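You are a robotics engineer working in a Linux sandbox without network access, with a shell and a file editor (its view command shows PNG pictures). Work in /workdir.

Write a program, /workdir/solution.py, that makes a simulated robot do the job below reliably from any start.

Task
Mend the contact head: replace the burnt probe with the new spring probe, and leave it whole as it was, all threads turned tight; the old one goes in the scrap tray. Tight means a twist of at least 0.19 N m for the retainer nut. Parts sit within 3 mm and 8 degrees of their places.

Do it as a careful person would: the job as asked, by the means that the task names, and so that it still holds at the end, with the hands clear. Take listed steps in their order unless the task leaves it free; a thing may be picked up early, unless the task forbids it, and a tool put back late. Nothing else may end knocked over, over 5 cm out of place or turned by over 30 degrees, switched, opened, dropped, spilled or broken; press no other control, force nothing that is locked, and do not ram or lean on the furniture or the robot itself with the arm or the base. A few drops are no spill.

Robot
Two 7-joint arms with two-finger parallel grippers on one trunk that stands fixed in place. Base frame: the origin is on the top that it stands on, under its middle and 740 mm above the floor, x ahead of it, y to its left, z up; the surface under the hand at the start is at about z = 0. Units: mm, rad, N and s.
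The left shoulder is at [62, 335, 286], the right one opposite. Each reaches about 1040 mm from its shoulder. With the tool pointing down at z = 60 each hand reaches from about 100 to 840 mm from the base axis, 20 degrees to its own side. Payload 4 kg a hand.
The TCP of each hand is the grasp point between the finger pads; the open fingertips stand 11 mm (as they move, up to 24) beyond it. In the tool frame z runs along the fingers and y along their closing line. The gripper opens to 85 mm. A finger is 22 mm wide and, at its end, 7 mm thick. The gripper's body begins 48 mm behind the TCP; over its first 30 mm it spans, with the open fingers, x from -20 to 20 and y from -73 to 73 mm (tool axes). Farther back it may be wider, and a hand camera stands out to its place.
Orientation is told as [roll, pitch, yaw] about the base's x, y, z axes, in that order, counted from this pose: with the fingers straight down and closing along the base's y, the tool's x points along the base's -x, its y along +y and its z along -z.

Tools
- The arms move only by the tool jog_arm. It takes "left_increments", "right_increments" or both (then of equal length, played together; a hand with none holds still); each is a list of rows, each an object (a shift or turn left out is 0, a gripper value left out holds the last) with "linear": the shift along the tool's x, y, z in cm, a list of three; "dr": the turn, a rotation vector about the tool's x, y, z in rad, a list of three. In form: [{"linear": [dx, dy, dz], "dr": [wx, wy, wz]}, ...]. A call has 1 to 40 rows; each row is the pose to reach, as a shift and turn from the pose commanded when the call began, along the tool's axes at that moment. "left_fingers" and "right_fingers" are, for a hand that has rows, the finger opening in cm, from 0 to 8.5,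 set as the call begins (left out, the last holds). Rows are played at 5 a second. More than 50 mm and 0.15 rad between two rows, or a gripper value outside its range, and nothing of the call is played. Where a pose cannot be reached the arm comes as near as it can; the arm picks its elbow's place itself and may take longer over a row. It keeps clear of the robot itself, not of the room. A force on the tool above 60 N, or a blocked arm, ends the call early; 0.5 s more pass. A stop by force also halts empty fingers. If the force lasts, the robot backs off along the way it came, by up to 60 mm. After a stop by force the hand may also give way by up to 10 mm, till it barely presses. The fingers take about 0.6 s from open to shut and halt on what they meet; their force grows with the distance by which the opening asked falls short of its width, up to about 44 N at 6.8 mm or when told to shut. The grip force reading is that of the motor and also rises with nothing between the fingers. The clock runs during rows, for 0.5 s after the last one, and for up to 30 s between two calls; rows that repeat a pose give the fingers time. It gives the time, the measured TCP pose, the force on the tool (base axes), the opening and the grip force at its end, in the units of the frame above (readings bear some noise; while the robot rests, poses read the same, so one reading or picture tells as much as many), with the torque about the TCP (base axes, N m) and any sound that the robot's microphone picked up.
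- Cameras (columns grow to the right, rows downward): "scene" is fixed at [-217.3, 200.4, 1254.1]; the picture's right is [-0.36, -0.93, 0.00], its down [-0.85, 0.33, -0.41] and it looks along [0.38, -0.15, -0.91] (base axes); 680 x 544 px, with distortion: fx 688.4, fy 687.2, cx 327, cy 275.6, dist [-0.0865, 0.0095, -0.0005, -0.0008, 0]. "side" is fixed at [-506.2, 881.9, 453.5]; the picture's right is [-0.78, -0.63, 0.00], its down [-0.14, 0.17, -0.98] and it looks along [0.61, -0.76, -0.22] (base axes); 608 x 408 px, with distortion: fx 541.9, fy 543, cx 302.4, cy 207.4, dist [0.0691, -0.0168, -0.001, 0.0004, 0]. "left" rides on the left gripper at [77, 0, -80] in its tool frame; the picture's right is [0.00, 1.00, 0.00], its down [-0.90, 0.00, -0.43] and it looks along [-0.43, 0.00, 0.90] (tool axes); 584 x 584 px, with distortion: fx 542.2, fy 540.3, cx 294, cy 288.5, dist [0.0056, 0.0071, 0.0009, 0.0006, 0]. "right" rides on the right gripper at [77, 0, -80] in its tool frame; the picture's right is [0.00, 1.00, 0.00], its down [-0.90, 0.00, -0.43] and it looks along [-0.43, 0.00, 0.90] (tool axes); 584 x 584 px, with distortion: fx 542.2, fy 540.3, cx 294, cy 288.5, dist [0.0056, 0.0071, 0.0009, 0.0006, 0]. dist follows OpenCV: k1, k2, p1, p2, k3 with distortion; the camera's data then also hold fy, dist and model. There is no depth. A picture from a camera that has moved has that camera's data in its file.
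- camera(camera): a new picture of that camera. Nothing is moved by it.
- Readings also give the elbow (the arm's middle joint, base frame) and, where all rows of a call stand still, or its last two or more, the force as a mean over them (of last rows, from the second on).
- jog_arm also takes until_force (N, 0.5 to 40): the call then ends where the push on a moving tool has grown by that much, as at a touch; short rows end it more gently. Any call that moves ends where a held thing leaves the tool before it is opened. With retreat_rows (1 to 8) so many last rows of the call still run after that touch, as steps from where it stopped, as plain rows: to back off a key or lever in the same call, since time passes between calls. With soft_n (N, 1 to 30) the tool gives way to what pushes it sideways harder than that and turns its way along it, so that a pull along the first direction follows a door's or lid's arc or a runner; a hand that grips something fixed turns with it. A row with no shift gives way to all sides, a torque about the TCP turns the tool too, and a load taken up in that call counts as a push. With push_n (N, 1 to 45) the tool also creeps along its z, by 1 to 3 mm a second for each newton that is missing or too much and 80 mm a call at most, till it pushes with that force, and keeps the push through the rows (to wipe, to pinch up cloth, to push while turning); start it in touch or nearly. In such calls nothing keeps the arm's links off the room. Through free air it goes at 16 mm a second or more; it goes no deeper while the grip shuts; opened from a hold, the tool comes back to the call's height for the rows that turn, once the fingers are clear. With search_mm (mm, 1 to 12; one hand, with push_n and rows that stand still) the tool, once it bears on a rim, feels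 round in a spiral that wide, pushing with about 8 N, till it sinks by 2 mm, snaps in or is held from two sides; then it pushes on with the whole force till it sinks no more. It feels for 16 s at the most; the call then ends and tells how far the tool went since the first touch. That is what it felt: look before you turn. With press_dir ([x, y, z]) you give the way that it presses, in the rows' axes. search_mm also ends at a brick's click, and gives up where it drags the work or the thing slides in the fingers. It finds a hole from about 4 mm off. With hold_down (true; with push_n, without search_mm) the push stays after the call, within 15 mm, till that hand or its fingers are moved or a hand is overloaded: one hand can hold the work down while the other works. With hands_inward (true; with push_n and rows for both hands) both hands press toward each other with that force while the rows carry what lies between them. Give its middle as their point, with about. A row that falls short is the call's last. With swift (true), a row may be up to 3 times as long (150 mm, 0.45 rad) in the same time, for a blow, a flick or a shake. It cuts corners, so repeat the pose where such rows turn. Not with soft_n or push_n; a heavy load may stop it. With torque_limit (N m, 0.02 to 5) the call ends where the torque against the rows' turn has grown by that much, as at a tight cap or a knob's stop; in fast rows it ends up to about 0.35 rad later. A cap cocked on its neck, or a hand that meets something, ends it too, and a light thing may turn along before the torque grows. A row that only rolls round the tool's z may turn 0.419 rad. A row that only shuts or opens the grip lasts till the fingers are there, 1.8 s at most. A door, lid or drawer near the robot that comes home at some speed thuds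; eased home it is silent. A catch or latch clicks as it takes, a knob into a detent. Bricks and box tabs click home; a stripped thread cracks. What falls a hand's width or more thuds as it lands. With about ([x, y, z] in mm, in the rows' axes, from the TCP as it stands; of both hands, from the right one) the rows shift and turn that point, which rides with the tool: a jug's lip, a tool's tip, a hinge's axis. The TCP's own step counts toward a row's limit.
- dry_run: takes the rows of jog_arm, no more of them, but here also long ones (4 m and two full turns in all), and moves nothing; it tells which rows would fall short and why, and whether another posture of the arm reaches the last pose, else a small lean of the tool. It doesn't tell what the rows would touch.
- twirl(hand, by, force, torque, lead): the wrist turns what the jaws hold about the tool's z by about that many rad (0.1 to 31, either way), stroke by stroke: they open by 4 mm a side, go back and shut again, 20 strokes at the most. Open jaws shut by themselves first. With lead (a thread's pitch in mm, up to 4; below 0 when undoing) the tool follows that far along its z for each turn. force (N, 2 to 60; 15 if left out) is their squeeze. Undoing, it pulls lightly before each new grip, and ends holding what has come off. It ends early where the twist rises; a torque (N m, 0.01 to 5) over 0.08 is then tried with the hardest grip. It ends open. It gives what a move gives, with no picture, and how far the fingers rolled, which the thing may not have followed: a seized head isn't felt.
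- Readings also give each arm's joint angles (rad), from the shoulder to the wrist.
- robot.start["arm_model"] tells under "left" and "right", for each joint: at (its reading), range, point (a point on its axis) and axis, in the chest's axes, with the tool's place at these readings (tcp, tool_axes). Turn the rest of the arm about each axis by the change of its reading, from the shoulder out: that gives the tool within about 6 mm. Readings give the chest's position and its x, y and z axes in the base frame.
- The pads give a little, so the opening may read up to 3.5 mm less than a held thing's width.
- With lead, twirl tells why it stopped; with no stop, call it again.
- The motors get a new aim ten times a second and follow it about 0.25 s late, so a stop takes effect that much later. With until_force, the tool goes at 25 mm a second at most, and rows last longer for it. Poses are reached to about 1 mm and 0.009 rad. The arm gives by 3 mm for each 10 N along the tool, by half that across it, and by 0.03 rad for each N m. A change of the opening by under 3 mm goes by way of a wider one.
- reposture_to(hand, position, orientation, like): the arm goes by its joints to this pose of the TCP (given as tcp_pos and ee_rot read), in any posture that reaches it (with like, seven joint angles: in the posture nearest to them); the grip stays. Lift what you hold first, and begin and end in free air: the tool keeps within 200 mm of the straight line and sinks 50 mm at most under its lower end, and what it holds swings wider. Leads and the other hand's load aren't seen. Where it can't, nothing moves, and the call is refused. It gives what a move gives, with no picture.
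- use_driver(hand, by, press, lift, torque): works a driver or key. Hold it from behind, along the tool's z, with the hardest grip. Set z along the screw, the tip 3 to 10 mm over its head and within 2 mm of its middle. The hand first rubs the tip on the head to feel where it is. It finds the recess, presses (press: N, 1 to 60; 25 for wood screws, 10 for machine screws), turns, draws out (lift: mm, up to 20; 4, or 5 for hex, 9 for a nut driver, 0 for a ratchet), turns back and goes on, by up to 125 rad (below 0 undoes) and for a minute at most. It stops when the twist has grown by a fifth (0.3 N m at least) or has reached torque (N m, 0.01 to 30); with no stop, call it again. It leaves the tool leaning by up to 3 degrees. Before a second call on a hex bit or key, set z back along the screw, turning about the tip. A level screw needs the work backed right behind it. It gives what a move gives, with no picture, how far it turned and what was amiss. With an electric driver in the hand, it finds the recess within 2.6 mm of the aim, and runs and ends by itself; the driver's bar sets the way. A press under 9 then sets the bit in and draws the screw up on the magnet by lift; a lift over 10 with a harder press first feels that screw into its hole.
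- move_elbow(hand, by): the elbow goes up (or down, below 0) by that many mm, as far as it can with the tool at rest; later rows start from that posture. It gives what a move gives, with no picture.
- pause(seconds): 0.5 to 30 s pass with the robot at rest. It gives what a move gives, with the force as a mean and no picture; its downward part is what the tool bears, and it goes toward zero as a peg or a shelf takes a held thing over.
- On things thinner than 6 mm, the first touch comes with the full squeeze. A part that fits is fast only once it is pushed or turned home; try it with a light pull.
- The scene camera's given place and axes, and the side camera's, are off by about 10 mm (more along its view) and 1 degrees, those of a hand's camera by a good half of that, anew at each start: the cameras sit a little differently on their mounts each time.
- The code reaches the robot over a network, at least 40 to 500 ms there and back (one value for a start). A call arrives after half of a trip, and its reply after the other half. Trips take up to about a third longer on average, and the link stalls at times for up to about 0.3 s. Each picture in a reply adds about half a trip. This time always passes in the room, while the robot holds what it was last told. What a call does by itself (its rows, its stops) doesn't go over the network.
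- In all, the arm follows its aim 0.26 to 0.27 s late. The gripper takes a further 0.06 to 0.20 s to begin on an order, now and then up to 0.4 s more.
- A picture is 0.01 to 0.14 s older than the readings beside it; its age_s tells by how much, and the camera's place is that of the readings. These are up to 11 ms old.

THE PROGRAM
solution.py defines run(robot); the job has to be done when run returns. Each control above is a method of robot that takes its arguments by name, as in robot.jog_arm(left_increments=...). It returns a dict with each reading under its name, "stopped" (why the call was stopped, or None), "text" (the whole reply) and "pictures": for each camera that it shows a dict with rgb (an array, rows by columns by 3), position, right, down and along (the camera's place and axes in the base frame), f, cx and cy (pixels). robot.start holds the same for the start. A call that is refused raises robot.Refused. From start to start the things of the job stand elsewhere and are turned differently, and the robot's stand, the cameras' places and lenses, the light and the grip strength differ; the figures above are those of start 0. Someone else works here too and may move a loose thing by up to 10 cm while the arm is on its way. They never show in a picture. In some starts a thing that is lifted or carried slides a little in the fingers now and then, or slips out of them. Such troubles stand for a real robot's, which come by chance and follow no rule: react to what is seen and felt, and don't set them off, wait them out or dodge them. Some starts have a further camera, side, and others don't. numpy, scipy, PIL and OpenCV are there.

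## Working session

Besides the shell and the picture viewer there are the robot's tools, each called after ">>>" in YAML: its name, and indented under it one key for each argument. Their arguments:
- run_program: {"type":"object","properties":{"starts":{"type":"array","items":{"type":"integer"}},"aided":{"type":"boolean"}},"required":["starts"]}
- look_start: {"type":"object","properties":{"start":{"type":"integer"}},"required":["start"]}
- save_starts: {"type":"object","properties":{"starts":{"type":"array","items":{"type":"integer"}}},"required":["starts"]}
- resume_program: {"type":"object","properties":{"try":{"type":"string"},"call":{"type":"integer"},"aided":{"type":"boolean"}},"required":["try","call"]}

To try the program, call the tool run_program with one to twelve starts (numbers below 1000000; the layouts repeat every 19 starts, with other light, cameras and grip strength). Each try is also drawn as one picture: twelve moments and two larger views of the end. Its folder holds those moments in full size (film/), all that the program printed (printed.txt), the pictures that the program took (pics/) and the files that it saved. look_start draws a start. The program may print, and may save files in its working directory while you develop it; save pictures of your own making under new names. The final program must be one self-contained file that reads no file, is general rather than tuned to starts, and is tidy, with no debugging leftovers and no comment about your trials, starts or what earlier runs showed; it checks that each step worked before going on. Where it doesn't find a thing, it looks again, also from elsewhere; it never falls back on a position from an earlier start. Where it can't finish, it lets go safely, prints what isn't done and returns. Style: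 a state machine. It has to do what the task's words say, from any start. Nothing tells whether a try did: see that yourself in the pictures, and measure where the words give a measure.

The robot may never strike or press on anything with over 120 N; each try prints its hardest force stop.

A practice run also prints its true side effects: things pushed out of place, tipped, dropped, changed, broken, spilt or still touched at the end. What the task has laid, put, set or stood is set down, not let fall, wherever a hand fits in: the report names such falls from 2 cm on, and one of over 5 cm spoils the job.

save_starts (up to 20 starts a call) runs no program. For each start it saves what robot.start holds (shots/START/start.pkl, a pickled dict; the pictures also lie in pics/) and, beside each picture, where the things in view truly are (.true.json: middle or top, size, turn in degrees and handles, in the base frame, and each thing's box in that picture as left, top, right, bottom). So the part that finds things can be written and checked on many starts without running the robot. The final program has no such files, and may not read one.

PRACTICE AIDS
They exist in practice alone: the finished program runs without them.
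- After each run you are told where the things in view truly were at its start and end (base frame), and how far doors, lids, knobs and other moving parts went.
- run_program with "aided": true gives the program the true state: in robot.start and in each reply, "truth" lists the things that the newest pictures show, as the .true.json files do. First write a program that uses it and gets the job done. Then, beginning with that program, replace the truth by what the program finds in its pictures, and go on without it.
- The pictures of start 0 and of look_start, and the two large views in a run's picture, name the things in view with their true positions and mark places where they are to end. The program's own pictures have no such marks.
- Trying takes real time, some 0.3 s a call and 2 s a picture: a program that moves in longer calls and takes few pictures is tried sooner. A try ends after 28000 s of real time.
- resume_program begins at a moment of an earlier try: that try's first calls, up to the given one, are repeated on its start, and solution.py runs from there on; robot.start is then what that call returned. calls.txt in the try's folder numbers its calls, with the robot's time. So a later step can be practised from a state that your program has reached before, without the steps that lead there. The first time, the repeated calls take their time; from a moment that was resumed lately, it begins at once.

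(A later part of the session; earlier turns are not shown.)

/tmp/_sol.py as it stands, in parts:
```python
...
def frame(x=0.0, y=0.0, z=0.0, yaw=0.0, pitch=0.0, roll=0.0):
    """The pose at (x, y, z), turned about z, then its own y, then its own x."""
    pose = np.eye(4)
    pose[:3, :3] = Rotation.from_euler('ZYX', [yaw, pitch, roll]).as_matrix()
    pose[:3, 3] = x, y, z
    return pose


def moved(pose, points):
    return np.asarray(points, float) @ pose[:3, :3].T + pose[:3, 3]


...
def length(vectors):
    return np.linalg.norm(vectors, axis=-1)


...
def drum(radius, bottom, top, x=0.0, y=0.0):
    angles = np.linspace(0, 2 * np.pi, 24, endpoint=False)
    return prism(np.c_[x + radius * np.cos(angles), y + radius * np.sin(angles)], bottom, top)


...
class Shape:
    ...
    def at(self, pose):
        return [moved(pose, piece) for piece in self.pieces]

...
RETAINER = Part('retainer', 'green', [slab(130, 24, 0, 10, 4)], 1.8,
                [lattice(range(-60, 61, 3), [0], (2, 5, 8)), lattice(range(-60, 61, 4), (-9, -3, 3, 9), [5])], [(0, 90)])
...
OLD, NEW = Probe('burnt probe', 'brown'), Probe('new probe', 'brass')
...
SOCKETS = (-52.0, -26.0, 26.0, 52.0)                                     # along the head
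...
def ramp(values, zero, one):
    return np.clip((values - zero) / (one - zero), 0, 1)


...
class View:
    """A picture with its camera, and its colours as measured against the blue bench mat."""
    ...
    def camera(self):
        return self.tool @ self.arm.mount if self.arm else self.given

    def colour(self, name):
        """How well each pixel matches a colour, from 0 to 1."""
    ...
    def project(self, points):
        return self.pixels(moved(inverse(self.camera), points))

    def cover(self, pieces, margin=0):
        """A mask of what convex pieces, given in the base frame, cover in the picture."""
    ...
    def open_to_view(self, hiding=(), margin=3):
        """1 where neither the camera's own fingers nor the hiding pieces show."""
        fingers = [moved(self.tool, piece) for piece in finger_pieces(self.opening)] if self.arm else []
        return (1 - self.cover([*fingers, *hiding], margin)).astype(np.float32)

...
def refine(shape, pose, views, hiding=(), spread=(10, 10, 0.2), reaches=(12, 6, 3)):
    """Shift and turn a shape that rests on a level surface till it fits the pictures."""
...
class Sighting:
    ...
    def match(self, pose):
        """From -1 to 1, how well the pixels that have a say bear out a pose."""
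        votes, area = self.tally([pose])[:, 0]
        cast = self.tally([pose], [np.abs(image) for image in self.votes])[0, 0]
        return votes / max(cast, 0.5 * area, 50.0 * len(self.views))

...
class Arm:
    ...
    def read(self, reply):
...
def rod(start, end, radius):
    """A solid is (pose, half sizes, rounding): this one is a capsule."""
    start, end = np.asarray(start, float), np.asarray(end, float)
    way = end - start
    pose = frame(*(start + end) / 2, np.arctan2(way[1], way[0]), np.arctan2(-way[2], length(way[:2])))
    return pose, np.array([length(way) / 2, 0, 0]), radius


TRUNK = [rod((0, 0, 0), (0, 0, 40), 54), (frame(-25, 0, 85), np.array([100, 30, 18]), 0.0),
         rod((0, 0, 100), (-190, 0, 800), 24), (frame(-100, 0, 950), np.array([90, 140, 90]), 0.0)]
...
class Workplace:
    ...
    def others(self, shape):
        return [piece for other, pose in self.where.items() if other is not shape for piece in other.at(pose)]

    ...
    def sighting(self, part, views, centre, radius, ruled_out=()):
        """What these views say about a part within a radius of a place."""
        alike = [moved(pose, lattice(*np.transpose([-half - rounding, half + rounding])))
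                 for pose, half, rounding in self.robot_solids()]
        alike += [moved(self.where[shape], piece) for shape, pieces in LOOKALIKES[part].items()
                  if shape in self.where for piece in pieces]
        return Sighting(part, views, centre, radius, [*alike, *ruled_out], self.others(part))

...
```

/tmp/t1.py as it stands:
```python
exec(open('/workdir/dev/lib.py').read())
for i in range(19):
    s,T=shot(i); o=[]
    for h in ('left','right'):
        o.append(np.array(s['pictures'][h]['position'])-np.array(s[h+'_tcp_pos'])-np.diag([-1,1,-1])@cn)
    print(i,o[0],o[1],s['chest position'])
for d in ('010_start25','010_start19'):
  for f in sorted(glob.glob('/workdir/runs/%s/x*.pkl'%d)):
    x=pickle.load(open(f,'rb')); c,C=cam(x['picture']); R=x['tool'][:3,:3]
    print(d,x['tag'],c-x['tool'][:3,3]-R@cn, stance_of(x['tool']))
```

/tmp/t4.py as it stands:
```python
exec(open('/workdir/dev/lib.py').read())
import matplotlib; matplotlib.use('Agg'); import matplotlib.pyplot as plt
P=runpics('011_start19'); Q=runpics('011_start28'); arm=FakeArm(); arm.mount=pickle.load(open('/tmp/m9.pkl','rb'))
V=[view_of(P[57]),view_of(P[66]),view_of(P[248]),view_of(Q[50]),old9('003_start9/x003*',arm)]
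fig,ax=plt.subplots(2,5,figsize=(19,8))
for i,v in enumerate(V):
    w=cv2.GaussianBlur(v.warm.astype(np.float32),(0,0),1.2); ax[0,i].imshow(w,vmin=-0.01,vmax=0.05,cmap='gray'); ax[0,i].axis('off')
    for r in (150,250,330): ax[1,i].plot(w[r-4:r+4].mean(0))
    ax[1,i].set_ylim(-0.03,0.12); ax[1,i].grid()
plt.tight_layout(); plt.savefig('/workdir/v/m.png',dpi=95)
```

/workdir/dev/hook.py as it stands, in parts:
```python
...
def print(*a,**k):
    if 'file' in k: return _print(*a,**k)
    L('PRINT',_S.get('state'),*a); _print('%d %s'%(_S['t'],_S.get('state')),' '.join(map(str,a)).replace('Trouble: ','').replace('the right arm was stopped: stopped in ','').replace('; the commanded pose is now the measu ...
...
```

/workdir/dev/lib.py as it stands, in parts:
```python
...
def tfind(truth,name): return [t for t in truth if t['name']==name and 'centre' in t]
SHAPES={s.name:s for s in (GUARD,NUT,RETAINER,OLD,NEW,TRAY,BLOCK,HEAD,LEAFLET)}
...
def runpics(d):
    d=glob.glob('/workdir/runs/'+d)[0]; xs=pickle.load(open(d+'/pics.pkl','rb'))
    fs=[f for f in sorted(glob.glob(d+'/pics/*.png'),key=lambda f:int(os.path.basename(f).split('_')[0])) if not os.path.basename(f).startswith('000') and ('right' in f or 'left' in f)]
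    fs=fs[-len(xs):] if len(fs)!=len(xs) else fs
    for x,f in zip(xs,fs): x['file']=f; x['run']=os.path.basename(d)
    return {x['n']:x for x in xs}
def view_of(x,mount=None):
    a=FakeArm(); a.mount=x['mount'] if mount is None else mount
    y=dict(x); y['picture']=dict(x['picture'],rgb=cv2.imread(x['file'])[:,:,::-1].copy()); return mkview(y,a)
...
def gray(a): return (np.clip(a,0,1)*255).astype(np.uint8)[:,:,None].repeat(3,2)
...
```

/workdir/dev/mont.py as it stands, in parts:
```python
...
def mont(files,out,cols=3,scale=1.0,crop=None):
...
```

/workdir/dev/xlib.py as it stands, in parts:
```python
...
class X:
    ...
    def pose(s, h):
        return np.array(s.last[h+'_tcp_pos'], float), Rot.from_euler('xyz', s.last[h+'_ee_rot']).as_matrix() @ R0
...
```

```bash
cd /workdir; cat dev/hook.py dev/drop.py dev/two.py dev/ret.py dev/lg.sh dev/sub.py dev/t8.py dev/lib.py dev/t11.py; ls runs | tail -15; df -h /workdir | tail -1
```

```text
# ---- development hook
import pickle, time, traceback, functools
np.set_printoptions(precision=2, suppress=True, linewidth=220)
_log=open('log.txt','w'); _S=dict(t=0,job=None,truth=None,n=0,pics=[],troubles=[],share=0,score=0,seen={})
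def L(*a): print('%6.1f'%_S['t'],*a,file=_log,flush=True)
_print=print
def print(*a,**k):
    if 'file' in k: return _print(*a,**k)
    L('PRINT',_S.get('state'),*a); _print('%d %s'%(_S['t'],_S.get('state')),' '.join(map(str,a)).replace('Trouble: ','').replace('the right arm was stopped: stopped in ','').replace('; the commanded pose is now the measured one','')[:110])
_NAMES={'guard':'probe guard','nut':'retainer nut','retainer':'probe retainer','burnt probe':'burnt probe','new probe':'spring probe','scrap tray':'scrap tray','spares block':'spares block'}
def _true(shape,truth=None):
    truth=truth or _S['truth']
    if not truth or shape.name not in _NAMES: return None
    c=[t for t in truth if t['name']==_NAMES[shape.name] and 'foot_top_z' in t]
    if shape is NEW:
        j=_S['job']; h=inverse(j.where[HEAD]); k=[]
        for t in c:
            p=moved(h,t['centre'])
            if abs(p[1])<2 and abs(t['foot_top_z'][0]-32)<2 and any(abs(p[0]-x)<2 and x!=j.socket for x in SOCKETS): continue
            k.append(t)
        c=k
    return c[0] if c else None
def _ts(t): return None if t is None else (t['centre'],t['yaw'],t['tilt'],t['foot_top_z'])
def _inhand(r):
    j=_S['job']
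    if not j.load or not r.get('truth'): return ''
    t=_true(j.load,r['truth'])
    if not t: return ''
    h=j.arm.side; R=Rotation.from_euler('xyz',r[h+'_ee_rot']).as_matrix()@READING_AXES
    return 'IN%s tilt %s'%(np.round(R.T@(np.array(t['centre'])-r[h+'_tcp_pos'])-moved(j.grip,j.load.middle),1),t['tilt'])
class _R:
    def __init__(s,r): s.r=r; s.start=r.start; s.Refused=r.Refused; _S['truth']=r.start.get('truth')
    def __getattr__(s,name):
        def f(**kw):
            _S['n']+=1
            try: r=getattr(s.r,name)(**kw)
            except s.r.Refused as e: L('REFUSED',name,str(e)[:300]); raise
            if 'time' in r: _S['t']=r['time']
            if name=='camera': _S['truth']=r.get('truth'); _S['pic']=r['pictures'][kw['camera']]
            else:
                h=_S['job'].arm.side
                extra=[l[:120] for l in r['text'].split('\n') if l and not l.startswith(('left_','right_','chest','time','left joints','right joints'))]
                opts={k.replace(h+'_','').replace('increments','n'):(np.round(v,2).item() if isinstance(v,float) else v if 'incre' not in k else len(v)) for k,v in kw.items() if k not in('like','orientation','position')}
                a=Rotation.from_euler('xyz',r[h+'_ee_rot']).as_matrix()@READING_AXES
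                if name!='pause' or extra or abs(r[h+'_moment'][2])>0.1: L('   #%d'%_S['n'],name,opts,r[h+'_tcp_pos'],np.array([np.arctan2(a[0,1],-a[1,1]),np.arctan2(a[2,0],-a[2,2])]),_inhand(r),'w',r[h+'_width'],'F',r[h+'_force'],'Mz',r[h+'_moment'][2],'q',np.array(r[h+'_joint angles'])[[1,2,6]],extra or '')
            return r
        return f
_look=Arm.look
def look(self):
    v=_look(self); j=_S['job']
    _S['pics'].append(dict(n=_S['n'],picture={k:x for k,x in _S['pic'].items() if k!='rgb'},tool=self.pose.copy(),width=self.width,side=self.side,mount=self.mount.copy(),truth=_S['truth'],state=_S.get('state'),
        where={k.name:p.copy() for k,p in j.where.items()},load=j.load and j.load.name,grip=j.grip))
    for t in _S['truth'] or []:
        if 'tilt' in t: _S['seen'][t['name']]=t
    v.n=_S['n']; L('  look #%d'%_S['n'],self.stance); return v
Arm.look=look
def _wrap(cls,name,after,before=None):
    f=getattr(cls,name)
    @functools.wraps(f)
    def g(self,*a,**k):
        if before: before(self,*a,**k)
        r='RAISED'
        try: r=f(self,*a,**k); return r
        finally: after(self,r,*a,**k)
    setattr(cls,name,g)
def _ps(p): return None if p is None else np.r_[p[:3,3],np.degrees(yaw_of(p))]
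def _pp(part,p): return None if p is None else (moved(p,part.middle).round(1).tolist(),round(np.degrees(yaw_of(p))),round(np.degrees(np.arccos(np.clip(p[2,2],-1,1)))))
_wrap(Workplace,'confirm',lambda s,r,part:L('  confirm',part.name,r or 'ok',_pp(part,s.where[part]),'share %.2f'%_S['share'],'TRUE',_ts(_true(part))))
_wrap(Workplace,'spot',lambda s,r,shape,*a,**k:L('  spot',shape.name,r,_ps(s.where.get(shape)),'score %.2f share %.2f'%(_S['score'],_S['share']),'TRUE',_ts(_true(shape))))
_wrap(Workplace,'travel',lambda s,r,goal,*a,**k:r or L('  NO WAY',goal))
_wrap(Workplace,'locate',lambda s,r,part,*a:L('  LOCATE',part.name,r if isinstance(r,str) else 'ok',_pp(part,s.where[part]),'TRUE',_ts(_true(part))))
_wrap(Handler,'feel_top',lambda s,r,*a:L('  feel_top',r))
_wrap(Sighting,'match',lambda s,r,pose:(_S.update(share=r),L('  match',s.part.name,len(s.views),_pp(s.part,pose),r if isinstance(r,str) else round(r,2))))
_wrap(Retriever,'tumble',lambda s,r,part:L('  TUMBLED',r,_pp(part,s.where.get(part))),lambda s,part:(L('  TUMBLE',part.name),_S.update(tumbles=_S.get('tumbles',0)+1)))
_wrap(Retriever,'nudge',lambda s,r,part:L('  NUDGED',r),lambda s,part:(L('  NUDGE',part.name),_S.update(nudges=_S.get('nudges',0)+1)))
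_wrap(Retriever,'best_pinches',lambda s,r,part:L('  pinches',r if isinstance(r,str) else (len(r[0]),r[0][:1],r[1])))
_bs=Job.brass_at_sockets
def _brass(self):
    for b in _bs(self): L('  brass',b); yield b
Job.brass_at_sockets=_brass
_search,_align,_cal=search,align,calibrate
def search(*a,**k):
    r=_search(*a,**k); _S['score']=r[1]; _S['share']=0
    if len(a[1])>2: L('  search',_ps(r[0]),'%.2f'%r[1])
    return r
def align(*a,**k):
    r=_align(*a,**k); _S['share']=r[1]; return r
def calibrate(arm,head,views):
    r=_cal(arm,head,views); L('  calibrate',len(views),_ps(r[0]),'share %.2f'%r[1],arm.mount[:3,3],'TRUE',_ts(_true(RETAINER))); return r
def _state(name):
    f=getattr(Job,name)
    @functools.wraps(f)
    def g(self):
        _S['state']=name; L('STATE',name,'(share %.2f)'%_S['share'])
        return f(self)
    setattr(Job,name,g)
for _n in [*STEPS,'recover','give_up']: _state(_n)
def run(robot):
    r=_R(robot); j=Job(r); _S['job']=j
    try: j.run()
    except Exception as e:
        L(traceback.format_exc()); print('EXC',repr(e)[:200])
    pickle.dump(_S['pics'],open('pics.pkl','wb'))
    _print('end',_S['state'],_S['t'],_S['n'],'tumbles',_S.get('tumbles',0),'nudges',_S.get('nudges',0),'cpu %d'%time.process_time())

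# ---- deliberate drops (practice only)
_rng=np.random.default_rng()
_RANGES={'remove_guard':(50,260),'remove_nut':(15,220),'remove_retainer':(15,220),'scrap_burnt_probe':(30,260),'fit_new_probe':(30,260),'fit_retainer':(30,280),'fit_nut':(30,280),'fit_guard':(40,300)}
_S['plan']={str(k):_rng.uniform(*_RANGES[k]) for k in _rng.choice(list(_RANGES),_DROPS,replace=False)}
_play=Arm.play
def _dropping_play(self,poses,opening=None,**stops):
    j=_S['job']; st=_S.get('state')
    if st not in _S['plan'] or not j.load or 'search_mm' in stops: return _play(self,poses,opening,**stops)
    way=np.cumsum(length(np.diff([self.aim[:3,3]]+[p[:3,3] for p in poses],axis=0)))
    if way[-1]<_S['plan'][st]:
        _S['plan'][st]-=way[-1]; return _play(self,poses,opening,**stops)
    k=int(np.searchsorted(way,_S['plan'].pop(st)))
    r=k and _play(self,poses[:k],opening,**stops)
    if r: return r
    L('  DROP',j.load.name,'at',self.pose[:3,3])
    _play(self,poses[k:k+2],min(85,self.width+(30 if self.width<50 else 14)))
    self.aim=self.pose.copy(); j.where[j.load],j.load=j.load_pose(),None
    raise Trouble('dropped on purpose')
Arm.play=_dropping_play
_DROPS=2
_S['plan'].setdefault('fit_retainer',_rng.uniform(30,120))
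#!/bin/bash
# lg.sh run t0 t1 [k]   k: key lines only
f=$(ls /workdir/runs/$1/log.txt)
awk -v a=$2 -v b=$3 '$1>=a && $1<=b' $f | { if [ -n "$4" ]; then grep -v "   #\|look #"; else cat; fi; } | sed -E "s/the force on the tool changed by as much as was asked[^']*/T/; s/; the commanded pose[^']*//; s/ \(right hand\)//; s/jog_arm //; s/'hand': 'right',? ?//; s/right hand out of reach, approached as far as the arm can/OOR/; s/ +/ /g; s/'//g; s/until_force/uf/; s/ Mz -?0.0[0-9]?//; s/ F \[-?[01]\.[0-9], -?[01]\.[0-9], -?[01]\.[0-9]\]//" | cut -c1-230
def sub(f,a,b):
    f='/workdir/'+f; s=open(f).read(); assert s.count(a)==1,(f,a,s.count(a)); open(f,'w').write(s.replace(a,b))
def between(f,a,b,new):
    f='/workdir/'+f; s=open(f).read(); i=s.index(a); j=s.index(b,i) if b else len(s); open(f,'w').write(s[:i]+new+s[j:])
# re-run the sighting of a part on given views: t8.py part run:n,n,n
exec(open('/workdir/dev/lib.py').read())
np.set_printoptions(precision=1,suppress=True,linewidth=200)
class Place(Workplace):
    ends=(-700,700)
    def __init__(s,x):
        s.where={SHAPES[k]:p for k,p in x['where'].items() if k in SHAPES}
    def robot_solids(s): return TRUNK+[rod((62,y,0),(62,y,286),54) for y in (-335,335)]
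part=SHAPES[sys.argv[1]]; ims=[]
for a in sys.argv[2:]:
    d,ns=a.split(':'); P=runpics(d); xs=[P[int(n)] for n in ns.split(',')]; vs=[view_of(x) for x in xs]
    W=Place(xs[-1]); W.where.pop(part,None); t=[t for x in xs for t in tfind(x['truth'],TNAMES[part.name]) if part is not NEW or abs(t['foot_top_z'][0]-32)>1][0]
    S=W.sighting(part,vs,t['centre'],part.size.max()/2+55); pose=S.best_pose([],W.solids())
    print(a,moved(pose,part.middle),np.degrees(yaw_of(pose)).round(),np.degrees(np.arccos(np.clip(pose[2,2],-1,1))).round(),'match %.2f'%S.match(pose),t['centre'],t['yaw'],t['tilt'],t['foot_top_z'])
    r=int(max(70,part.size.max()*1.6))
    for k in range(2):
      for v,vo in list(zip(vs,S.votes))[-5:]:
        c=np.clip(v.project(np.array([t['centre']],float))[0].astype(int),r,584-r)
        im=draw(v,[(part.face(pose),pose)],gray(vo/2+0.5)) if k else v.rgb[:,:,::-1]
        ims.append(cv2.resize(np.ascontiguousarray(im[c[1]-r:c[1]+r,c[0]-r:c[0]+r]),(260,260)))
mont.mont(ims,'/workdir/v/m.png',min(5,len(vs)),1.0)
import sys; sys.path.insert(0,'/workdir/dev')
from data import *
import os
_src=''.join(open('/workdir/src/'+f).read() for f in sorted(os.listdir('/workdir/src')) if f[1]=='_' and f.endswith('.py'))
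open('/tmp/_sol.py','w').write(_src)
exec(compile(_src,'/tmp/_sol.py','exec'))
import mont
NOMINAL=np.eye(4); NOMINAL[:3,:3]=Cn; NOMINAL[:3,3]=cn
class FakeArm:
    def __init__(s): s.mount=NOMINAL.copy()
def mkview(x,arm):
    arm.pose=x['tool']; arm.width=x['width']; v=View(x['picture'],arm); v.rgb=x['picture']['rgb']; v.x=x; return v
def draw(v,items,im=None):
    im=v.rgb[:,:,::-1].copy() if im is None else im
    for pieces,pose in items:
        for p in pieces:
            f=v.project(moved(pose,p)).astype(np.float32); h=cv2.convexHull(f)
            cv2.polylines(im,[np.round(h*16).astype(np.int32)],True,(0,0,255),1,cv2.LINE_AA,4)
    return im
def old9(f,arm):
    p=pickle.load(open(glob.glob('/workdir/runs/'+f)[0],'rb')); c,C=cam(p); T=np.eye(4); T[:3,:3]=C@Cn.T; T[:3,3]=c-np.array([0.6,-1.1,0.7])-T[:3,:3]@cn
    return mkview(dict(picture=p,tool=T,width=p['last']['right_width'],truth=p['truth']),arm)
def tpose(t): return frame(t['centre'][0],t['centre'][1],t['foot_top_z'][0],np.radians(t['yaw']))
def tfind(truth,name): return [t for t in truth if t['name']==name and 'centre' in t]
SHAPES={s.name:s for s in (GUARD,NUT,RETAINER,OLD,NEW,TRAY,BLOCK,HEAD,LEAFLET)}
TNAMES={'guard':'probe guard','nut':'retainer nut','retainer':'probe retainer','burnt probe':'burnt probe','new probe':'spring probe','scrap tray':'scrap tray','spares block':'spares block'}
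def runpics(d):
    d=glob.glob('/workdir/runs/'+d)[0]; xs=pickle.load(open(d+'/pics.pkl','rb'))
    fs=[f for f in sorted(glob.glob(d+'/pics/*.png'),key=lambda f:int(os.path.basename(f).split('_')[0])) if not os.path.basename(f).startswith('000') and ('right' in f or 'left' in f)]
    fs=fs[-len(xs):] if len(fs)!=len(xs) else fs
    for x,f in zip(xs,fs): x['file']=f; x['run']=os.path.basename(d)
    return {x['n']:x for x in xs}
def view_of(x,mount=None):
    a=FakeArm(); a.mount=x['mount'] if mount is None else mount
    y=dict(x); y['picture']=dict(x['picture'],rgb=cv2.imread(x['file'])[:,:,::-1].copy()); return mkview(y,a)
def others_of(x,skip): return [p for k,pose in x['where'].items() if k!=skip for p in SHAPES[k].at(pose)]
def gray(a): return (np.clip(a,0,1)*255).astype(np.uint8)[:,:,None].repeat(3,2)
def label(im,t): im=np.ascontiguousarray(im); cv2.putText(im,t,(5,18),0,0.6,(0,0,255),1); return im
exec(open('/workdir/dev/lib.py').read())
np.set_printoptions(precision=2,suppress=True,linewidth=200)
import pickle,time
def job(run,n=None):
    class Rb:
        start=pickle.load(open('/workdir/shots/%d/start.pkl'%(int(run.split('start')[1])%19),'rb')); Refused=KeyError
    j=Job(Rb()); P=runpics(run); x=P[n] if n else [y for y in P.values() if y['state']=='remove_guard' or y['state']=='recover'][0]; j.arm.mount=x['mount']
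    a=j.idle; a.joints=np.array([a.azimuth(a.home)*a.axes[0,2],0,0,0.4,0,1.9,a.joints[6]]); a.pose=a.chain(a.joints)[0]
    j.overviews=[view_of(y) for y in list(P.values())[:11]]
    j.place_head(x['where']['contact head']); j.where.update({SHAPES[k]:p for k,p in x['where'].items() if k in SHAPES})
    return j,x
if len(sys.argv)==1:
    j,x=job('015_start77',467); del j.where[RETAINER]
    S=j.sighting(RETAINER,[view_of(x)],[200,360,0],330); j.where[RETAINER]=S.at_rest()[1][0]
    j.travel_to_one=lambda st,o=None:(print('ways',len(st),st[0]),0)[1]; j.reach_down=lambda p,s:print('down',s); j.arm.line=lambda g,*a,**k:print('line',g); j.arm.lift=lambda *a,**k:0
    t=time.time(); print(j.nudge(RETAINER),time.time()-t); print(len(j.best_pinches(RETAINER)[0]))
else:
  for run in sorted(glob.glob('/workdir/runs/'+sys.argv[1])):
    j,x=job(os.path.basename(run)); out=[]
    for part in (GUARD,NUT,RETAINER): j.mount(part)
    for part in (GUARD,NUT,RETAINER):
        st=j.grasps(part)[0]; j.arm.stance=st; j.arm.joints=j.arm.posture(st); j.load,j.span=part,part.width; j.grip=inverse(tool_poses(st))@j.where.pop(part); j.on_head.discard(part)
        pl=j.parking_places(np.eye(4)); p=pl[0]; s=j.holds_for(p); out.append('%s n%d slack %.2f'%(p[:2,3].round(),len(pl),j.arm.links(raised(s,HOVER))[2])); j.where[part]=p; j.load=None
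    print(run[-2:],j.where[HEAD][:2,3].round(),np.round(j.ends),out,flush=True)
015_start83
015_start84
017_start77
018_start85
018_start86
018_start87
018_start88
018_start89
018_start90
018_start91
018_start92
018_start93
018_start94
018_start95
018_start96
/dev/vda        252G  3.4G   78G   5% /
```

```bash
cd /workdir; grep -n "PRINT\|STATE" runs/018_start86/log.txt | tail -30; awk '/TUMBLE/{print $1}' runs/018_start86/log.txt; dev/lg.sh 018_start86 600 900 k | head -70
```

```text
1:   0.0 STATE find_head (share 0.00)
5:   0.0 STATE ready_arms (share 0.00)
8:  14.4 STATE survey (share 0.00)
19:  35.3 STATE calibrate_camera (share 0.75)
38:  73.3 STATE find_tray_and_spare (share 0.61)
42:  73.3 STATE remove_guard (share 0.95)
59: 132.4 STATE remove_nut (share 1.00)
74: 355.4 PRINT remove_nut Trouble: the right arm was stopped: stopped (right hand): the held thing left the tool; the commanded pose is now the measured one.
75: 355.4 STATE recover (share 1.00)
90: 384.1 STATE remove_nut (share 0.82)
91: 384.1 STATE remove_retainer (share 0.82)
103: 420.6 PRINT remove_retainer Trouble: dropped on purpose.
104: 420.6 STATE recover (share 0.82)
154: 529.6 STATE remove_retainer (share 0.98)
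155: 529.6 STATE find_burnt_probe (share 0.98)
159: 546.3 STATE scrap_burnt_probe (share 0.98)
180: 596.7 STATE scrap_burnt_probe (share 0.80)
184: 601.0 STATE fit_new_probe (share 1.00)
197: 630.8 PRINT fit_new_probe Trouble: the right arm was stopped: stopped in row 5 (right hand): the held thing left the tool; the commanded pose is now the measured one.
198: 630.8 STATE recover (share 0.67)
283: 829.3 PRINT recover Trouble: the new probe is not to be seen.
284: 829.3 STATE recover (share 0.00)
335: 942.7 PRINT recover Trouble: the new probe is not to be seen.
336: 942.7 STATE recover (share 0.00)
387:1057.2 PRINT recover Trouble: the new probe is not to be seen.
388:1057.2 STATE give_up (share 0.00)
391:1063.7 PRINT give_up Not done: fit new probe, fit retainer, fit nut, tighten nut, fit guard, withdraw
455.3
501.9
662.3
726.3
 601.0 spot scrap tray True [ 310.23 -220.35 0. 90.03] score 0.93 share 1.00 TRUE None
 601.0 STATE fit_new_probe (share 1.00)
 607.5 confirm new probe ok ([229.7, 187.1, 23.0], -110, 0) share 0.67 TRUE None
 630.8 PRINT fit_new_probe Trouble: the right arm was stopped: stopped in row 5: the held thing left the tool
 630.8 STATE recover (share 0.67)
 639.1 match new probe 1 ([202.4, 180.2, 6.0], -179, 90) 0.19
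 662.3 match new probe 5 ([203.2, 180.2, 6.0], -178, 90) 0.47
 662.3 LOCATE new probe ok ([203.2, 180.2, 6.0], -27, 90) TRUE None
 662.3 TUMBLE new probe
 662.3 pinches (905, array([[196.1 , 179.93, 27.56, -3.11, -0.68]]), np.float64(34.0))
 726.3 TUMBLED True ([236.0, 354.6, 23.0], -44, 0)
 734.0 match new probe 1 ([235.6, 353.9, 23.0], -150, 0) -0.5
 738.2 match new probe 1 ([235.6, 354.7, 23.0], -118, 0) 0.01
 743.4 match new probe 1 ([220.7, 363.1, 6.0], -30, 90) 0.96
 760.8 match new probe 4 ([235.4, 355.0, 23.0], 94, 0) 0.1
 760.8 match new probe 1 ([505.6, 171.3, 23.0], 129, 0) 0.0
 775.6 match new probe 1 ([-180.5, 335.9, 23.0], -63, 0) 0.0
 782.1 match new probe 1 ([406.7, -127.3, 23.0], -97, 0) 0.0
 787.3 match new probe 1 ([587.4, 138.5, 23.0], 15, 0) 0.0
 795.5 match new probe 1 ([36.2, 54.2, 23.0], 97, 0) 0.0
 804.8 match new probe 1 ([404.3, -266.8, 23.0], 44, 0) 0.0
 817.8 match new probe 1 ([508.4, -83.4, 23.0], -63, 0) 0.0
 829.3 match new probe 1 ([-192.1, -265.2, 23.0], -63, 0) 0.0
 829.3 LOCATE new probe RAISED ([236.0, 354.6, 23.0], -44, 0) TRUE None
 829.3 PRINT recover Trouble: the new probe is not to be seen.
 829.3 STATE recover (share 0.00)
 843.9 match new probe 1 ([236.4, 353.6, 23.0], -11, 0) -0.7
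 848.3 match new probe 1 ([235.4, 352.7, 23.0], 158, 0) 0.0
 853.9 match new probe 1 ([221.1, 362.4, 6.0], -30, 90) 0.89
 870.4 match new probe 4 ([235.2, 354.7, 23.0], 170, 0) 0.13
 870.4 match new probe 1 ([534.6, 169.6, 23.0], -142, 0) 0.0
 885.5 match new probe 1 ([-181.1, 332.0, 23.0], -63, 0) 0.0
 892.3 match new probe 1 ([324.7, -156.9, 23.0], 44, 0) 0.0
 898.3 match new probe 1 ([585.3, 141.5, 23.0], 15, 0) 0.0
```

```bash
cd /workdir; dev/lg.sh 018_start86 720 762 | grep -v "   #" ; cat > dev/t12.py <<'E'
# show views of a part at a given place: t12.py part run:n,n x y z
exec(open('/workdir/dev/lib.py').read())
np.set_printoptions(precision=2,suppress=True,linewidth=200)
class Place(Workplace):
    ends=(-700,700)
    def __init__(s,x):
        s.where={SHAPES[k]:p for k,p in x['where'].items() if k in SHAPES}
    def robot_solids(s): return TRUNK+[rod((62,y,0),(62,y,286),54) for y in (-335,335)]
part=SHAPES[sys.argv[1]]; d,ns=sys.argv[2].split(':'); P=runpics(d); xs=[P[int(n)] for n in ns.split(',')]; vs=[view_of(x) for x in xs]
c0=np.array(sys.argv[3:6],float); W=Place(xs[-1]); W.where.pop(part,None)
S=W.sighting(part,vs,c0,part.size.max()/2+55); ims=[]
for k in range(3):
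  for v,vo in zip(vs,S.votes):
    r=int(max(70,part.size.max()*1.6)) if k else 290
    c=np.clip(v.project(c0[None])[0].astype(int),r,584-r)
    im=gray(vo/2+0.5) if k==2 else v.rgb[:,:,::-1]
    ims.append(cv2.resize(np.ascontiguousarray(im[c[1]-r:c[1]+r,c[0]-r:c[0]+r]),(260,260)))
mont.mont(ims,'/workdir/v/m.png',len(vs),1.0)
E
python3 dev/t12.py 'new probe' 018_start86:275,278,281,285,288,291 236 354.6 23
```

```text
 720.6 #266 {n: 27, uf: 3} [251.4, 340.8, 30.2] [2.37 0.91] w 11.6 q [ 1.22 -0.21 2.09] [stopped in row 11: T]
 723.1 #268 {n: 1, fingers: 3.4} [251.6, 339.4, 30.3] [2.37 0.91] w 34.5 q [ 1.22 -0.21 2.09] 
 726.3 #270 {n: 7} [251.2, 338.7, 100.6] [2.37 0.91] w 34.5 q [ 1.1 -0.21 1.99] 
 726.3 TUMBLED True ([236.0, 354.6, 23.0], -44, 0)
 728.0 #271 {n: 5} [253.8, 337.6, 222.4] [2.38 0.91] w 34.5 q [ 0.93 -0.17 1.78] 
 731.0 #272 {n: 11, fingers: 8.5} [227.5, 318.3, 326.0] [1.31 0.44] w 85.3 q [0.63 0.75 0.32] 
 732.9 #273 move_elbow {by: 200} [227.6, 318.3, 326.0] [1.31 0.44] w 85.3 q [0.57 0.25 0.11] [OOR: row 1]
 734.0 look #275 [227.4 318.3 325.8 1.31 0.44]
 734.0 match new probe 1 ([235.6, 353.9, 23.0], -150, 0) -0.5
 737.0 #276 {n: 5, fingers: 8.5} [200.4, 213.7, 328.0] [1.31 0.44] w 85.3 q [0.3 0.24 0.09] 
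 738.2 look #278 [200.5 213.9 327.9 1.31 0.44]
 738.2 match new probe 1 ([235.6, 354.7, 23.0], -118, 0) 0.01
 742.2 #279 {n: 8, fingers: 8.5} [418.6, 218.3, 324.5] [0.98 0.44] w 85.3 q [0.54 0.34 0.14] 
 743.4 look #281 [418.4 218.3 324.7 0.98 0.44]
 743.4 match new probe 1 ([220.7, 363.1, 6.0], -30, 90) 0.96
 748.7 #282 {n: 16, fingers: 8.5} [256.8, 339.4, 139.8] [-0.61 -0.16] w 85.3 q [ 1.1 0.5 -1.67] 
 750.0 #283 move_elbow {by: 200} [257.0, 339.4, 140.2] [-0.61 -0.16] w 85.3 q [ 1.09 0.33 -1.71] [OOR: row 1]
 751.1 look #285 [256.9 339.3 139.8 -0.61 -0.16]
 754.9 #286 {n: 13, fingers: 8.5} [227.6, 371.1, 145.8] [0.69 0.1 ] w 85.3 q [ 1.14 0.21 -0.63] 
 756.1 look #288 [227.7 371.1 146.1 0.69 0.1 ]
 759.6 #289 {n: 12, fingers: 8.5} [215.0, 373.2, 145.9] [1.99 0.1 ] w 85.3 q [ 1.14 -0.04 0.66] 
 760.8 look #291 [215.1 373.2 146.1 1.99 0.1 ]
 760.8 match new probe 4 ([235.4, 355.0, 23.0], 94, 0) 0.1
 760.8 match new probe 1 ([505.6, 171.3, 23.0], 129, 0) 0.0
```

View /workdir/v/m.png

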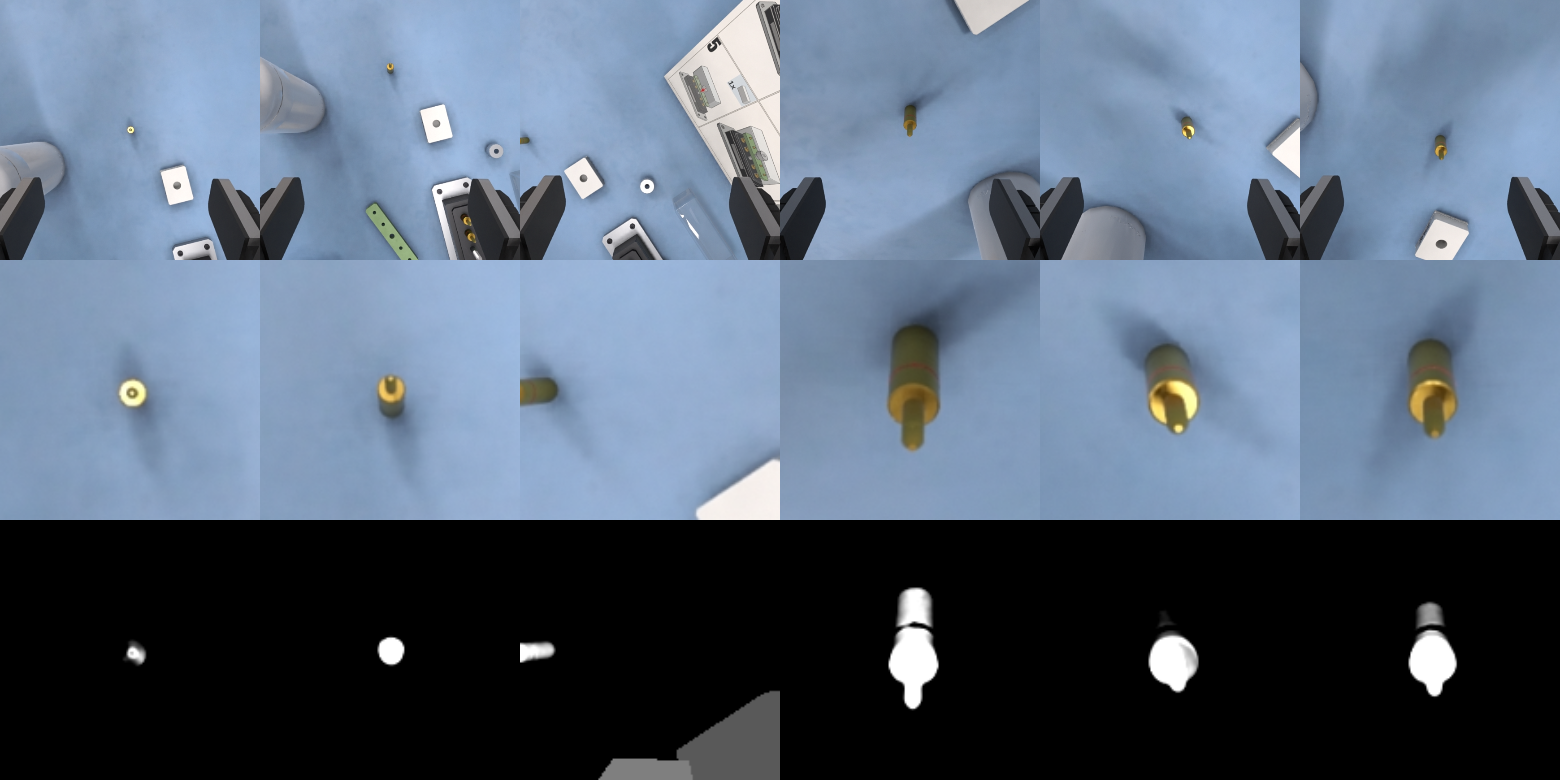

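```bash
cd /workdir; cat > dev/t13.py <<'E'
exec(open('/workdir/dev/lib.py').read())
np.set_printoptions(precision=2,suppress=True,linewidth=200)
P=runpics('018_start86')
for n in (275,278,285,288,291):
    v=view_of(P[n]); pose=frame(235.4,355,0)
    eye=v.camera[:3,3]; d=eye[:2]-pose[:2,3]; d/=length(d)
    print(n)
    for name,p in (('barrel3',[*6*d,3]),('barrel10',[*6*d,10]),('barrel17',[*6*d,17]),('barrel26',[*6*d,26]),('shoulder',[*4.2*d,30]),('sh2',[4.2*d[1],-4.2*d[0],30]),('pin',[*2.5*d,38])):
        px=v.project(moved(pose,[p]))[0]; x,y=np.round(px).astype(int)
        print('  ',name,v.rgb[y,x],np.array([v.warm[y,x],v.verdant[y,x],v.light[y,x]],float), '%.2f'%v.colour('brass')[y,x])
v=view_of(P[278]); m=v.cover(RETAINER.at(P[278]['where']['retainer']))>0
print('retainer',[np.percentile(a[m].astype(float),[10,50,90]) for a in (v.warm,v.verdant,v.light)])
E
python3 dev/t13.py; cat dev/t1.py; cat dev/t4.py
```

```text
275
   barrel3 [255 255 174] [0.35 0.19 0.24] 0.65
   barrel10 [208 204 147] [0.32 0.15 0.07] 0.42
   barrel17 [208 204 147] [0.32 0.15 0.07] 0.42
   barrel26 [208 204 147] [0.32 0.15 0.07] 0.42
   shoulder [255 255 167] [0.38 0.22 0.22] 0.87
   sh2 [255 255 205] [0.27 0.11 0.34] 0.04
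   pin [122 111  50] [ 0.49  0.26 -0.35] 1.00
278
   barrel3 [63 70 69] [ 0.11  0.06 -0.79] 0.00
   barrel10 [75 79 72] [ 0.18  0.08 -0.73] 0.00
   barrel17 [84 89 79] [ 0.19  0.09 -0.64] 0.00
   barrel26 [110  97  58] [ 0.44  0.17 -0.52] 1.00
   shoulder [242 197  95] [0.6  0.25 0.01] 1.00
   sh2 [232 196 114] [0.5  0.18 0.01] 1.00
   pin [98 86 47] [ 0.52  0.23 -0.72] 1.00
285
   barrel3 [51 51 30] [ 0.39  0.23 -1.15] 0.95
   barrel10 [72 72 42] [ 0.41  0.25 -0.85] 1.00
   barrel17 [74 72 42] [ 0.42  0.23 -0.82] 1.00
   barrel26 [76 75 42] [ 0.44  0.26 -0.81] 1.00
   shoulder [114  84  31] [ 0.75  0.31 -0.73] 1.00
   sh2 [141 109  44] [ 0.7   0.29 -0.47] 1.00
   pin [92 86 44] [ 0.5   0.28 -0.69] 1.00
288
   barrel3 [56 63 64] [ 0.11  0.05 -0.79] 0.00
   barrel10 [76 78 61] [ 0.27  0.12 -0.73] 0.09
   barrel17 [84 86 67] [ 0.28  0.13 -0.63] 0.12
   barrel26 [94 92 71] [ 0.31  0.1  -0.56] 0.26
   shoulder [155 117  43] [ 0.76  0.33 -0.47] 1.00
   sh2 [255 254 166] [0.38 0.2  0.35] 0.86
   pin [106  84  43] [ 0.59  0.21 -0.71] 1.00
291
   barrel3 [ 76  90 105] [ 0.03  0.01 -0.49] 0.00
   barrel10 [73 72 51] [ 0.34  0.16 -0.77] 0.59
   barrel17 [84 86 59] [ 0.34  0.18 -0.63] 0.60
   barrel26 [89 85 57] [ 0.39  0.14 -0.61] 0.92
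   shoulder [176 137  50] [ 0.71  0.3  -0.2 ] 1.00
   sh2 [149 115  46] [ 0.72  0.29 -0.42] 1.00
   pin [95 77 35] [ 0.63  0.26 -0.78] 1.00
retainer [array([0.13, 0.23, 0.24]), array([0.17, 0.23, 0.24]), array([-0.68, -0.12, -0.07])]
__name__='x'; exec(open('/workdir/dev/fallen.py').read())
import time
np.set_printoptions(precision=1,suppress=True,linewidth=200)
class Place(Workplace):
    ends=(-700,700)
    def __init__(s,x,part):
        s.where={SHAPES[k]:p for k,p in x['where'].items() if k!=part.name and k in SHAPES}
        good=[t for t in tfind(x['truth'],'spring probe') if abs(t['foot_top_z'][0]-32)<1]
        for q,t in zip(SEATED,good): s.where[q]=tpose(t)
    def robot_solids(s): return TRUNK+[rod((62,y,0),(62,y,286),54) for y in (-335,335)]
    def seats(s,part): return [s.where[HEAD]@frame(z=z) for z in {GUARD:[],NUT:[79.5],RETAINER:[62],OLD:[],NEW:[]}[part]]
for name in sys.argv[2].split(','):
    part=SHAPES[name]; ims=[]; bad=[]
    for run,t,xs in cases(sys.argv[1],name):
        one=len(sys.argv)>3
        sel=xs[:1] if one else xs[-5:]
        vs=[view_of(x) for x in sel]; W=Place(xs[-1],part)
        t0=time.time(); S=W.sighting(part,vs,t['centre'],330 if one else part.size.max()/2+55); pose=max(S.at_rest(),key=lambda f:f[1])[0] if one else S.best_pose(W.seats(part),W.solids())
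        c=moved(pose,part.middle)
        print(name[:5],run[-2:],'err',c-t['centre'],'tilt %.0f/%d'%(np.degrees(np.arccos(np.clip(pose[2,2],-1,1))),t['tilt']),'z %d'%t['centre'][2],'match %.2f %.2f'%(S.match(pose),np.divide(*S.tally([pose])[:,0])),'%.1fs'%(time.time()-t0),'seen' if any(abs(length(np.array(u.get('centre',[0,0,999]))-t['centre']))<1 for u in sel[0]['truth']) else 'UNSEEN',flush=True)
        r=max(30,part.size.max()*0.7)
        for v,vo in list(zip(vs,S.votes))[-4:]:
            ims.append(label(crop(v,draw(v,[(part.face(pose),pose)],gray(vo/2+0.5)),t['centre'],r),run[-2:]))
        if length(c-t["centre"])>10: bad+=[label(draw(v,[(part.pieces,pose)],(gray(vo/2+0.5)*0.3+v.rgb[:,:,::-1]*0.7).astype(np.uint8)),run[-2:]) for v,vo in zip(vs,S.votes)][-4:]
    mont.mont(ims,'/workdir/v/m_%s.png'%name[:3],8,1.0)
    if bad: mont.mont(bad,'/workdir/v/bad_%s.png'%name[:3],4,0.5)
# false positives: look for a part in views of another one, the real one masked
exec(open('/workdir/dev/t1.py').read().split('for name in')[0])
for name in sys.argv[1].split(','):
    part=SHAPES[name]; out=[]
    for other in (['nut','burnt probe'] if part is GUARD else ['guard']):
      for run,t,xs in cases('013*',other):
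        x=dict(xs[-1]); x['where']=dict(x['where']); x['where'][other]=frame(*t['centre'][:2],0,np.radians(t['yaw']),0,0)
        if other=='guard' and t['tilt']>40: x['where'][other]=frame(*t['centre'],np.radians(t['yaw']),0,np.pi/2)@frame(z=-31)
        vs=[view_of(y) for y in xs[-5:]]; W=Place(x,part)
        ro=[slab(*[part.size.max()+14]*2,*u['foot_top_z'])+[*u['centre'][:2],0] for u in tfind(x['truth']+xs[0]['truth'],TNAMES[name])]
        one=W.sighting(part,vs[:1],t['centre'],330,ro); p1=max(one.at_rest(),key=lambda f:f[1])[0]
        S=W.sighting(part,vs,t['centre'],130,ro); pose=S.best_pose([],W.solids())
        print(name[:5],other[:5],run[-2:],'single %.2f %.2f'%(one.match(p1),np.divide(*one.tally([p1])[:,0])),p1[:2,3],'multi %.2f %.2f'%(S.match(pose),np.divide(*S.tally([pose])[:,0])),pose[:3,3],flush=True)
```

```bash
cd /workdir; cat > dev/t14.py <<'E'
# compare brass definitions: sockets, confirm, upright sighting
exec(open('/workdir/dev/lib.py').read())
np.set_printoptions(precision=2,suppress=True,linewidth=200)
_c=View.colour
def newc(s,name):
    if name!='brass' or not MODE: return _c(s,name)
    w,v,l=(a.astype(np.float32) for a in (s.warm,s.verdant,s.light))
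    return ramp(v-0.14*w,0,0.07)*ramp(w-v,0.05,0.13)
View.colour=newc
class Place(Workplace):
    ends=(-700,700)
    def __init__(s,x): s.where={SHAPES[k]:p for k,p in x['where'].items() if k in SHAPES}
    def robot_solids(s): return TRUNK+[rod((62,y,0),(62,y,286),54) for y in (-335,335)]
for d in sorted(glob.glob('/workdir/runs/'+sys.argv[1])):
    try: P=runpics(os.path.basename(d))
    except Exception: continue
    a=[x for x in P.values() if x['state']=='find_burnt_probe'][:1]; b=[x for x in P.values() if x['state']=='fit_new_probe' and 'new probe' in x['where']][:1]
    out=[]
    for x in a:
        v=view_of(x); head=x['where']['contact head']; masks=[v.cover([moved(head,drum(5,48,62,s))])*v.open_to_view() for s in SOCKETS]
        for MODE in (0,1):
            br=v.colour('brass'); r=np.sort([(br*m).sum()/max(m.sum(),1) for m in masks]); out.append(str(r[:2]))
    for x in b:
        v=view_of(x); W=Place(x); pose=W.where.pop(NEW); t=[t for t in tfind(x['truth'] or [],'spring probe') if length(np.array(t['centre'][:2])-pose[:2,3])<15]
        eye=v.camera[:2,3]; hiding=[p for p in W.others(NEW) if p[:,2].max()>35 and length(p[:,:2].mean(0)-eye)<length(pose[:2,3]-eye)]
        for MODE in (0,1):
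            fit,share=refine(NEW,pose,[v],hiding); S=W.sighting(NEW,[v],pose[:3,3],80)
            out.append('| sh %.2f m %.2f e %s'%(share,S.match(fit),t and fit[:2,3]-t[0]['centre'][:2]))
    print(d[-2:],*out,flush=True)
E
python3 dev/t14.py '01[58]_*'
```

```text
73 [0.   0.84] [0.   0.84] | sh 0.69 m 0.25 e [-0.06 -0.52] | sh 0.94 m 0.55 e [ 0.08 -0.28]
74 [0.   0.86] [0.   0.87] | sh 0.70 m 0.24 e [-0.62  0.11] | sh 0.95 m 0.59 e [-0.63  0.27]
75 [0.   0.82] [0.   0.82] | sh 0.63 m 0.12 e [0.13 0.22] | sh 0.95 m 0.52 e [0.29 0.48]
76 [0.   0.87] [0.   0.87] | sh 0.63 m 0.17 e [ 0.4  -0.86] | sh 0.91 m 0.57 e [ 0.5  -0.81]
77 [0.   0.86] [0.   0.86] | sh 0.63 m 0.09 e [-0.3  -0.12] | sh 0.95 m 0.56 e [-0.46 -0.19]
78 [0.   0.83] [0.   0.84] | sh 0.66 m 0.16 e [0.45 0.31] | sh 0.93 m 0.55 e [0.22 0.39]
79 [0.   0.89] [0.   0.89] | sh 0.65 m 0.18 e [-0.27 -0.53] | sh 0.93 m 0.60 e [-0.28 -0.49]
80 [0.   0.88] [0.   0.89] | sh 0.57 m 0.09 e [0.34 0.54] | sh 0.93 m 0.57 e [0.09 0.34]
81 [0.   0.85] [0.   0.85] | sh 0.69 m 0.23 e [-0.63 -0.64] | sh 0.93 m 0.53 e [-0.74 -0.44]
82 [0.   0.84] [0.   0.84] | sh 0.71 m 0.30 e [-0.37 -0.96] | sh 0.96 m 0.62 e [-0.29 -0.73]
83 [0.   0.86] [0.   0.86] | sh 0.70 m 0.17 e [-0.17 -0.11] | sh 0.98 m 0.52 e [ 0.12 -0.05]
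84 [0.   0.86] [0.   0.86] | sh 0.70 m 0.26 e [-0.19 -0.45] | sh 0.94 m 0.60 e [-0.28 -0.37]
85 [0.   0.87] [0.   0.88] | sh 0.63 m 0.10 e [ 0.07 -0.06] | sh 0.95 m 0.54 e [0.12 0.05]
86 [0.   0.87] [0.   0.88] | sh 0.67 m 0.18 e [] | sh 0.91 m 0.54 e []
87 [0.   0.85] [0.01 0.85] | sh 0.66 m 0.24 e [-0.43  0.31] | sh 0.93 m 0.63 e [-0.28  0.29]
88
89 [0.   0.87] [0.   0.87] | sh 0.72 m 0.23 e [ 0.12 -0.87] | sh 0.98 m 0.60 e [ 0.15 -0.66]
90
91 [0.   0.88] [0.   0.88] | sh 0.60 m 0.09 e [0.7  0.07] | sh 0.91 m 0.55 e [0.93 0.11]
92
93 [0.   0.85] [0.   0.85] | sh 0.69 m 0.15 e [] | sh 0.90 m 0.52 e []
94 [0.   0.84] [0.   0.85] | sh 0.64 m 0.11 e [0.12 0.24] | sh 0.93 m 0.57 e [0.21 0.27]
95 [0.   0.87] [0.   0.87] | sh 0.70 m 0.26 e [ 0.15 -0.49] | sh 0.95 m 0.59 e [ 0.08 -0.53]
96 [0.   0.86] [0.   0.86] | sh 0.67 m 0.27 e [-0.13 -0.45] | sh 0.91 m 0.62 e [-0.33 -0.36]
```

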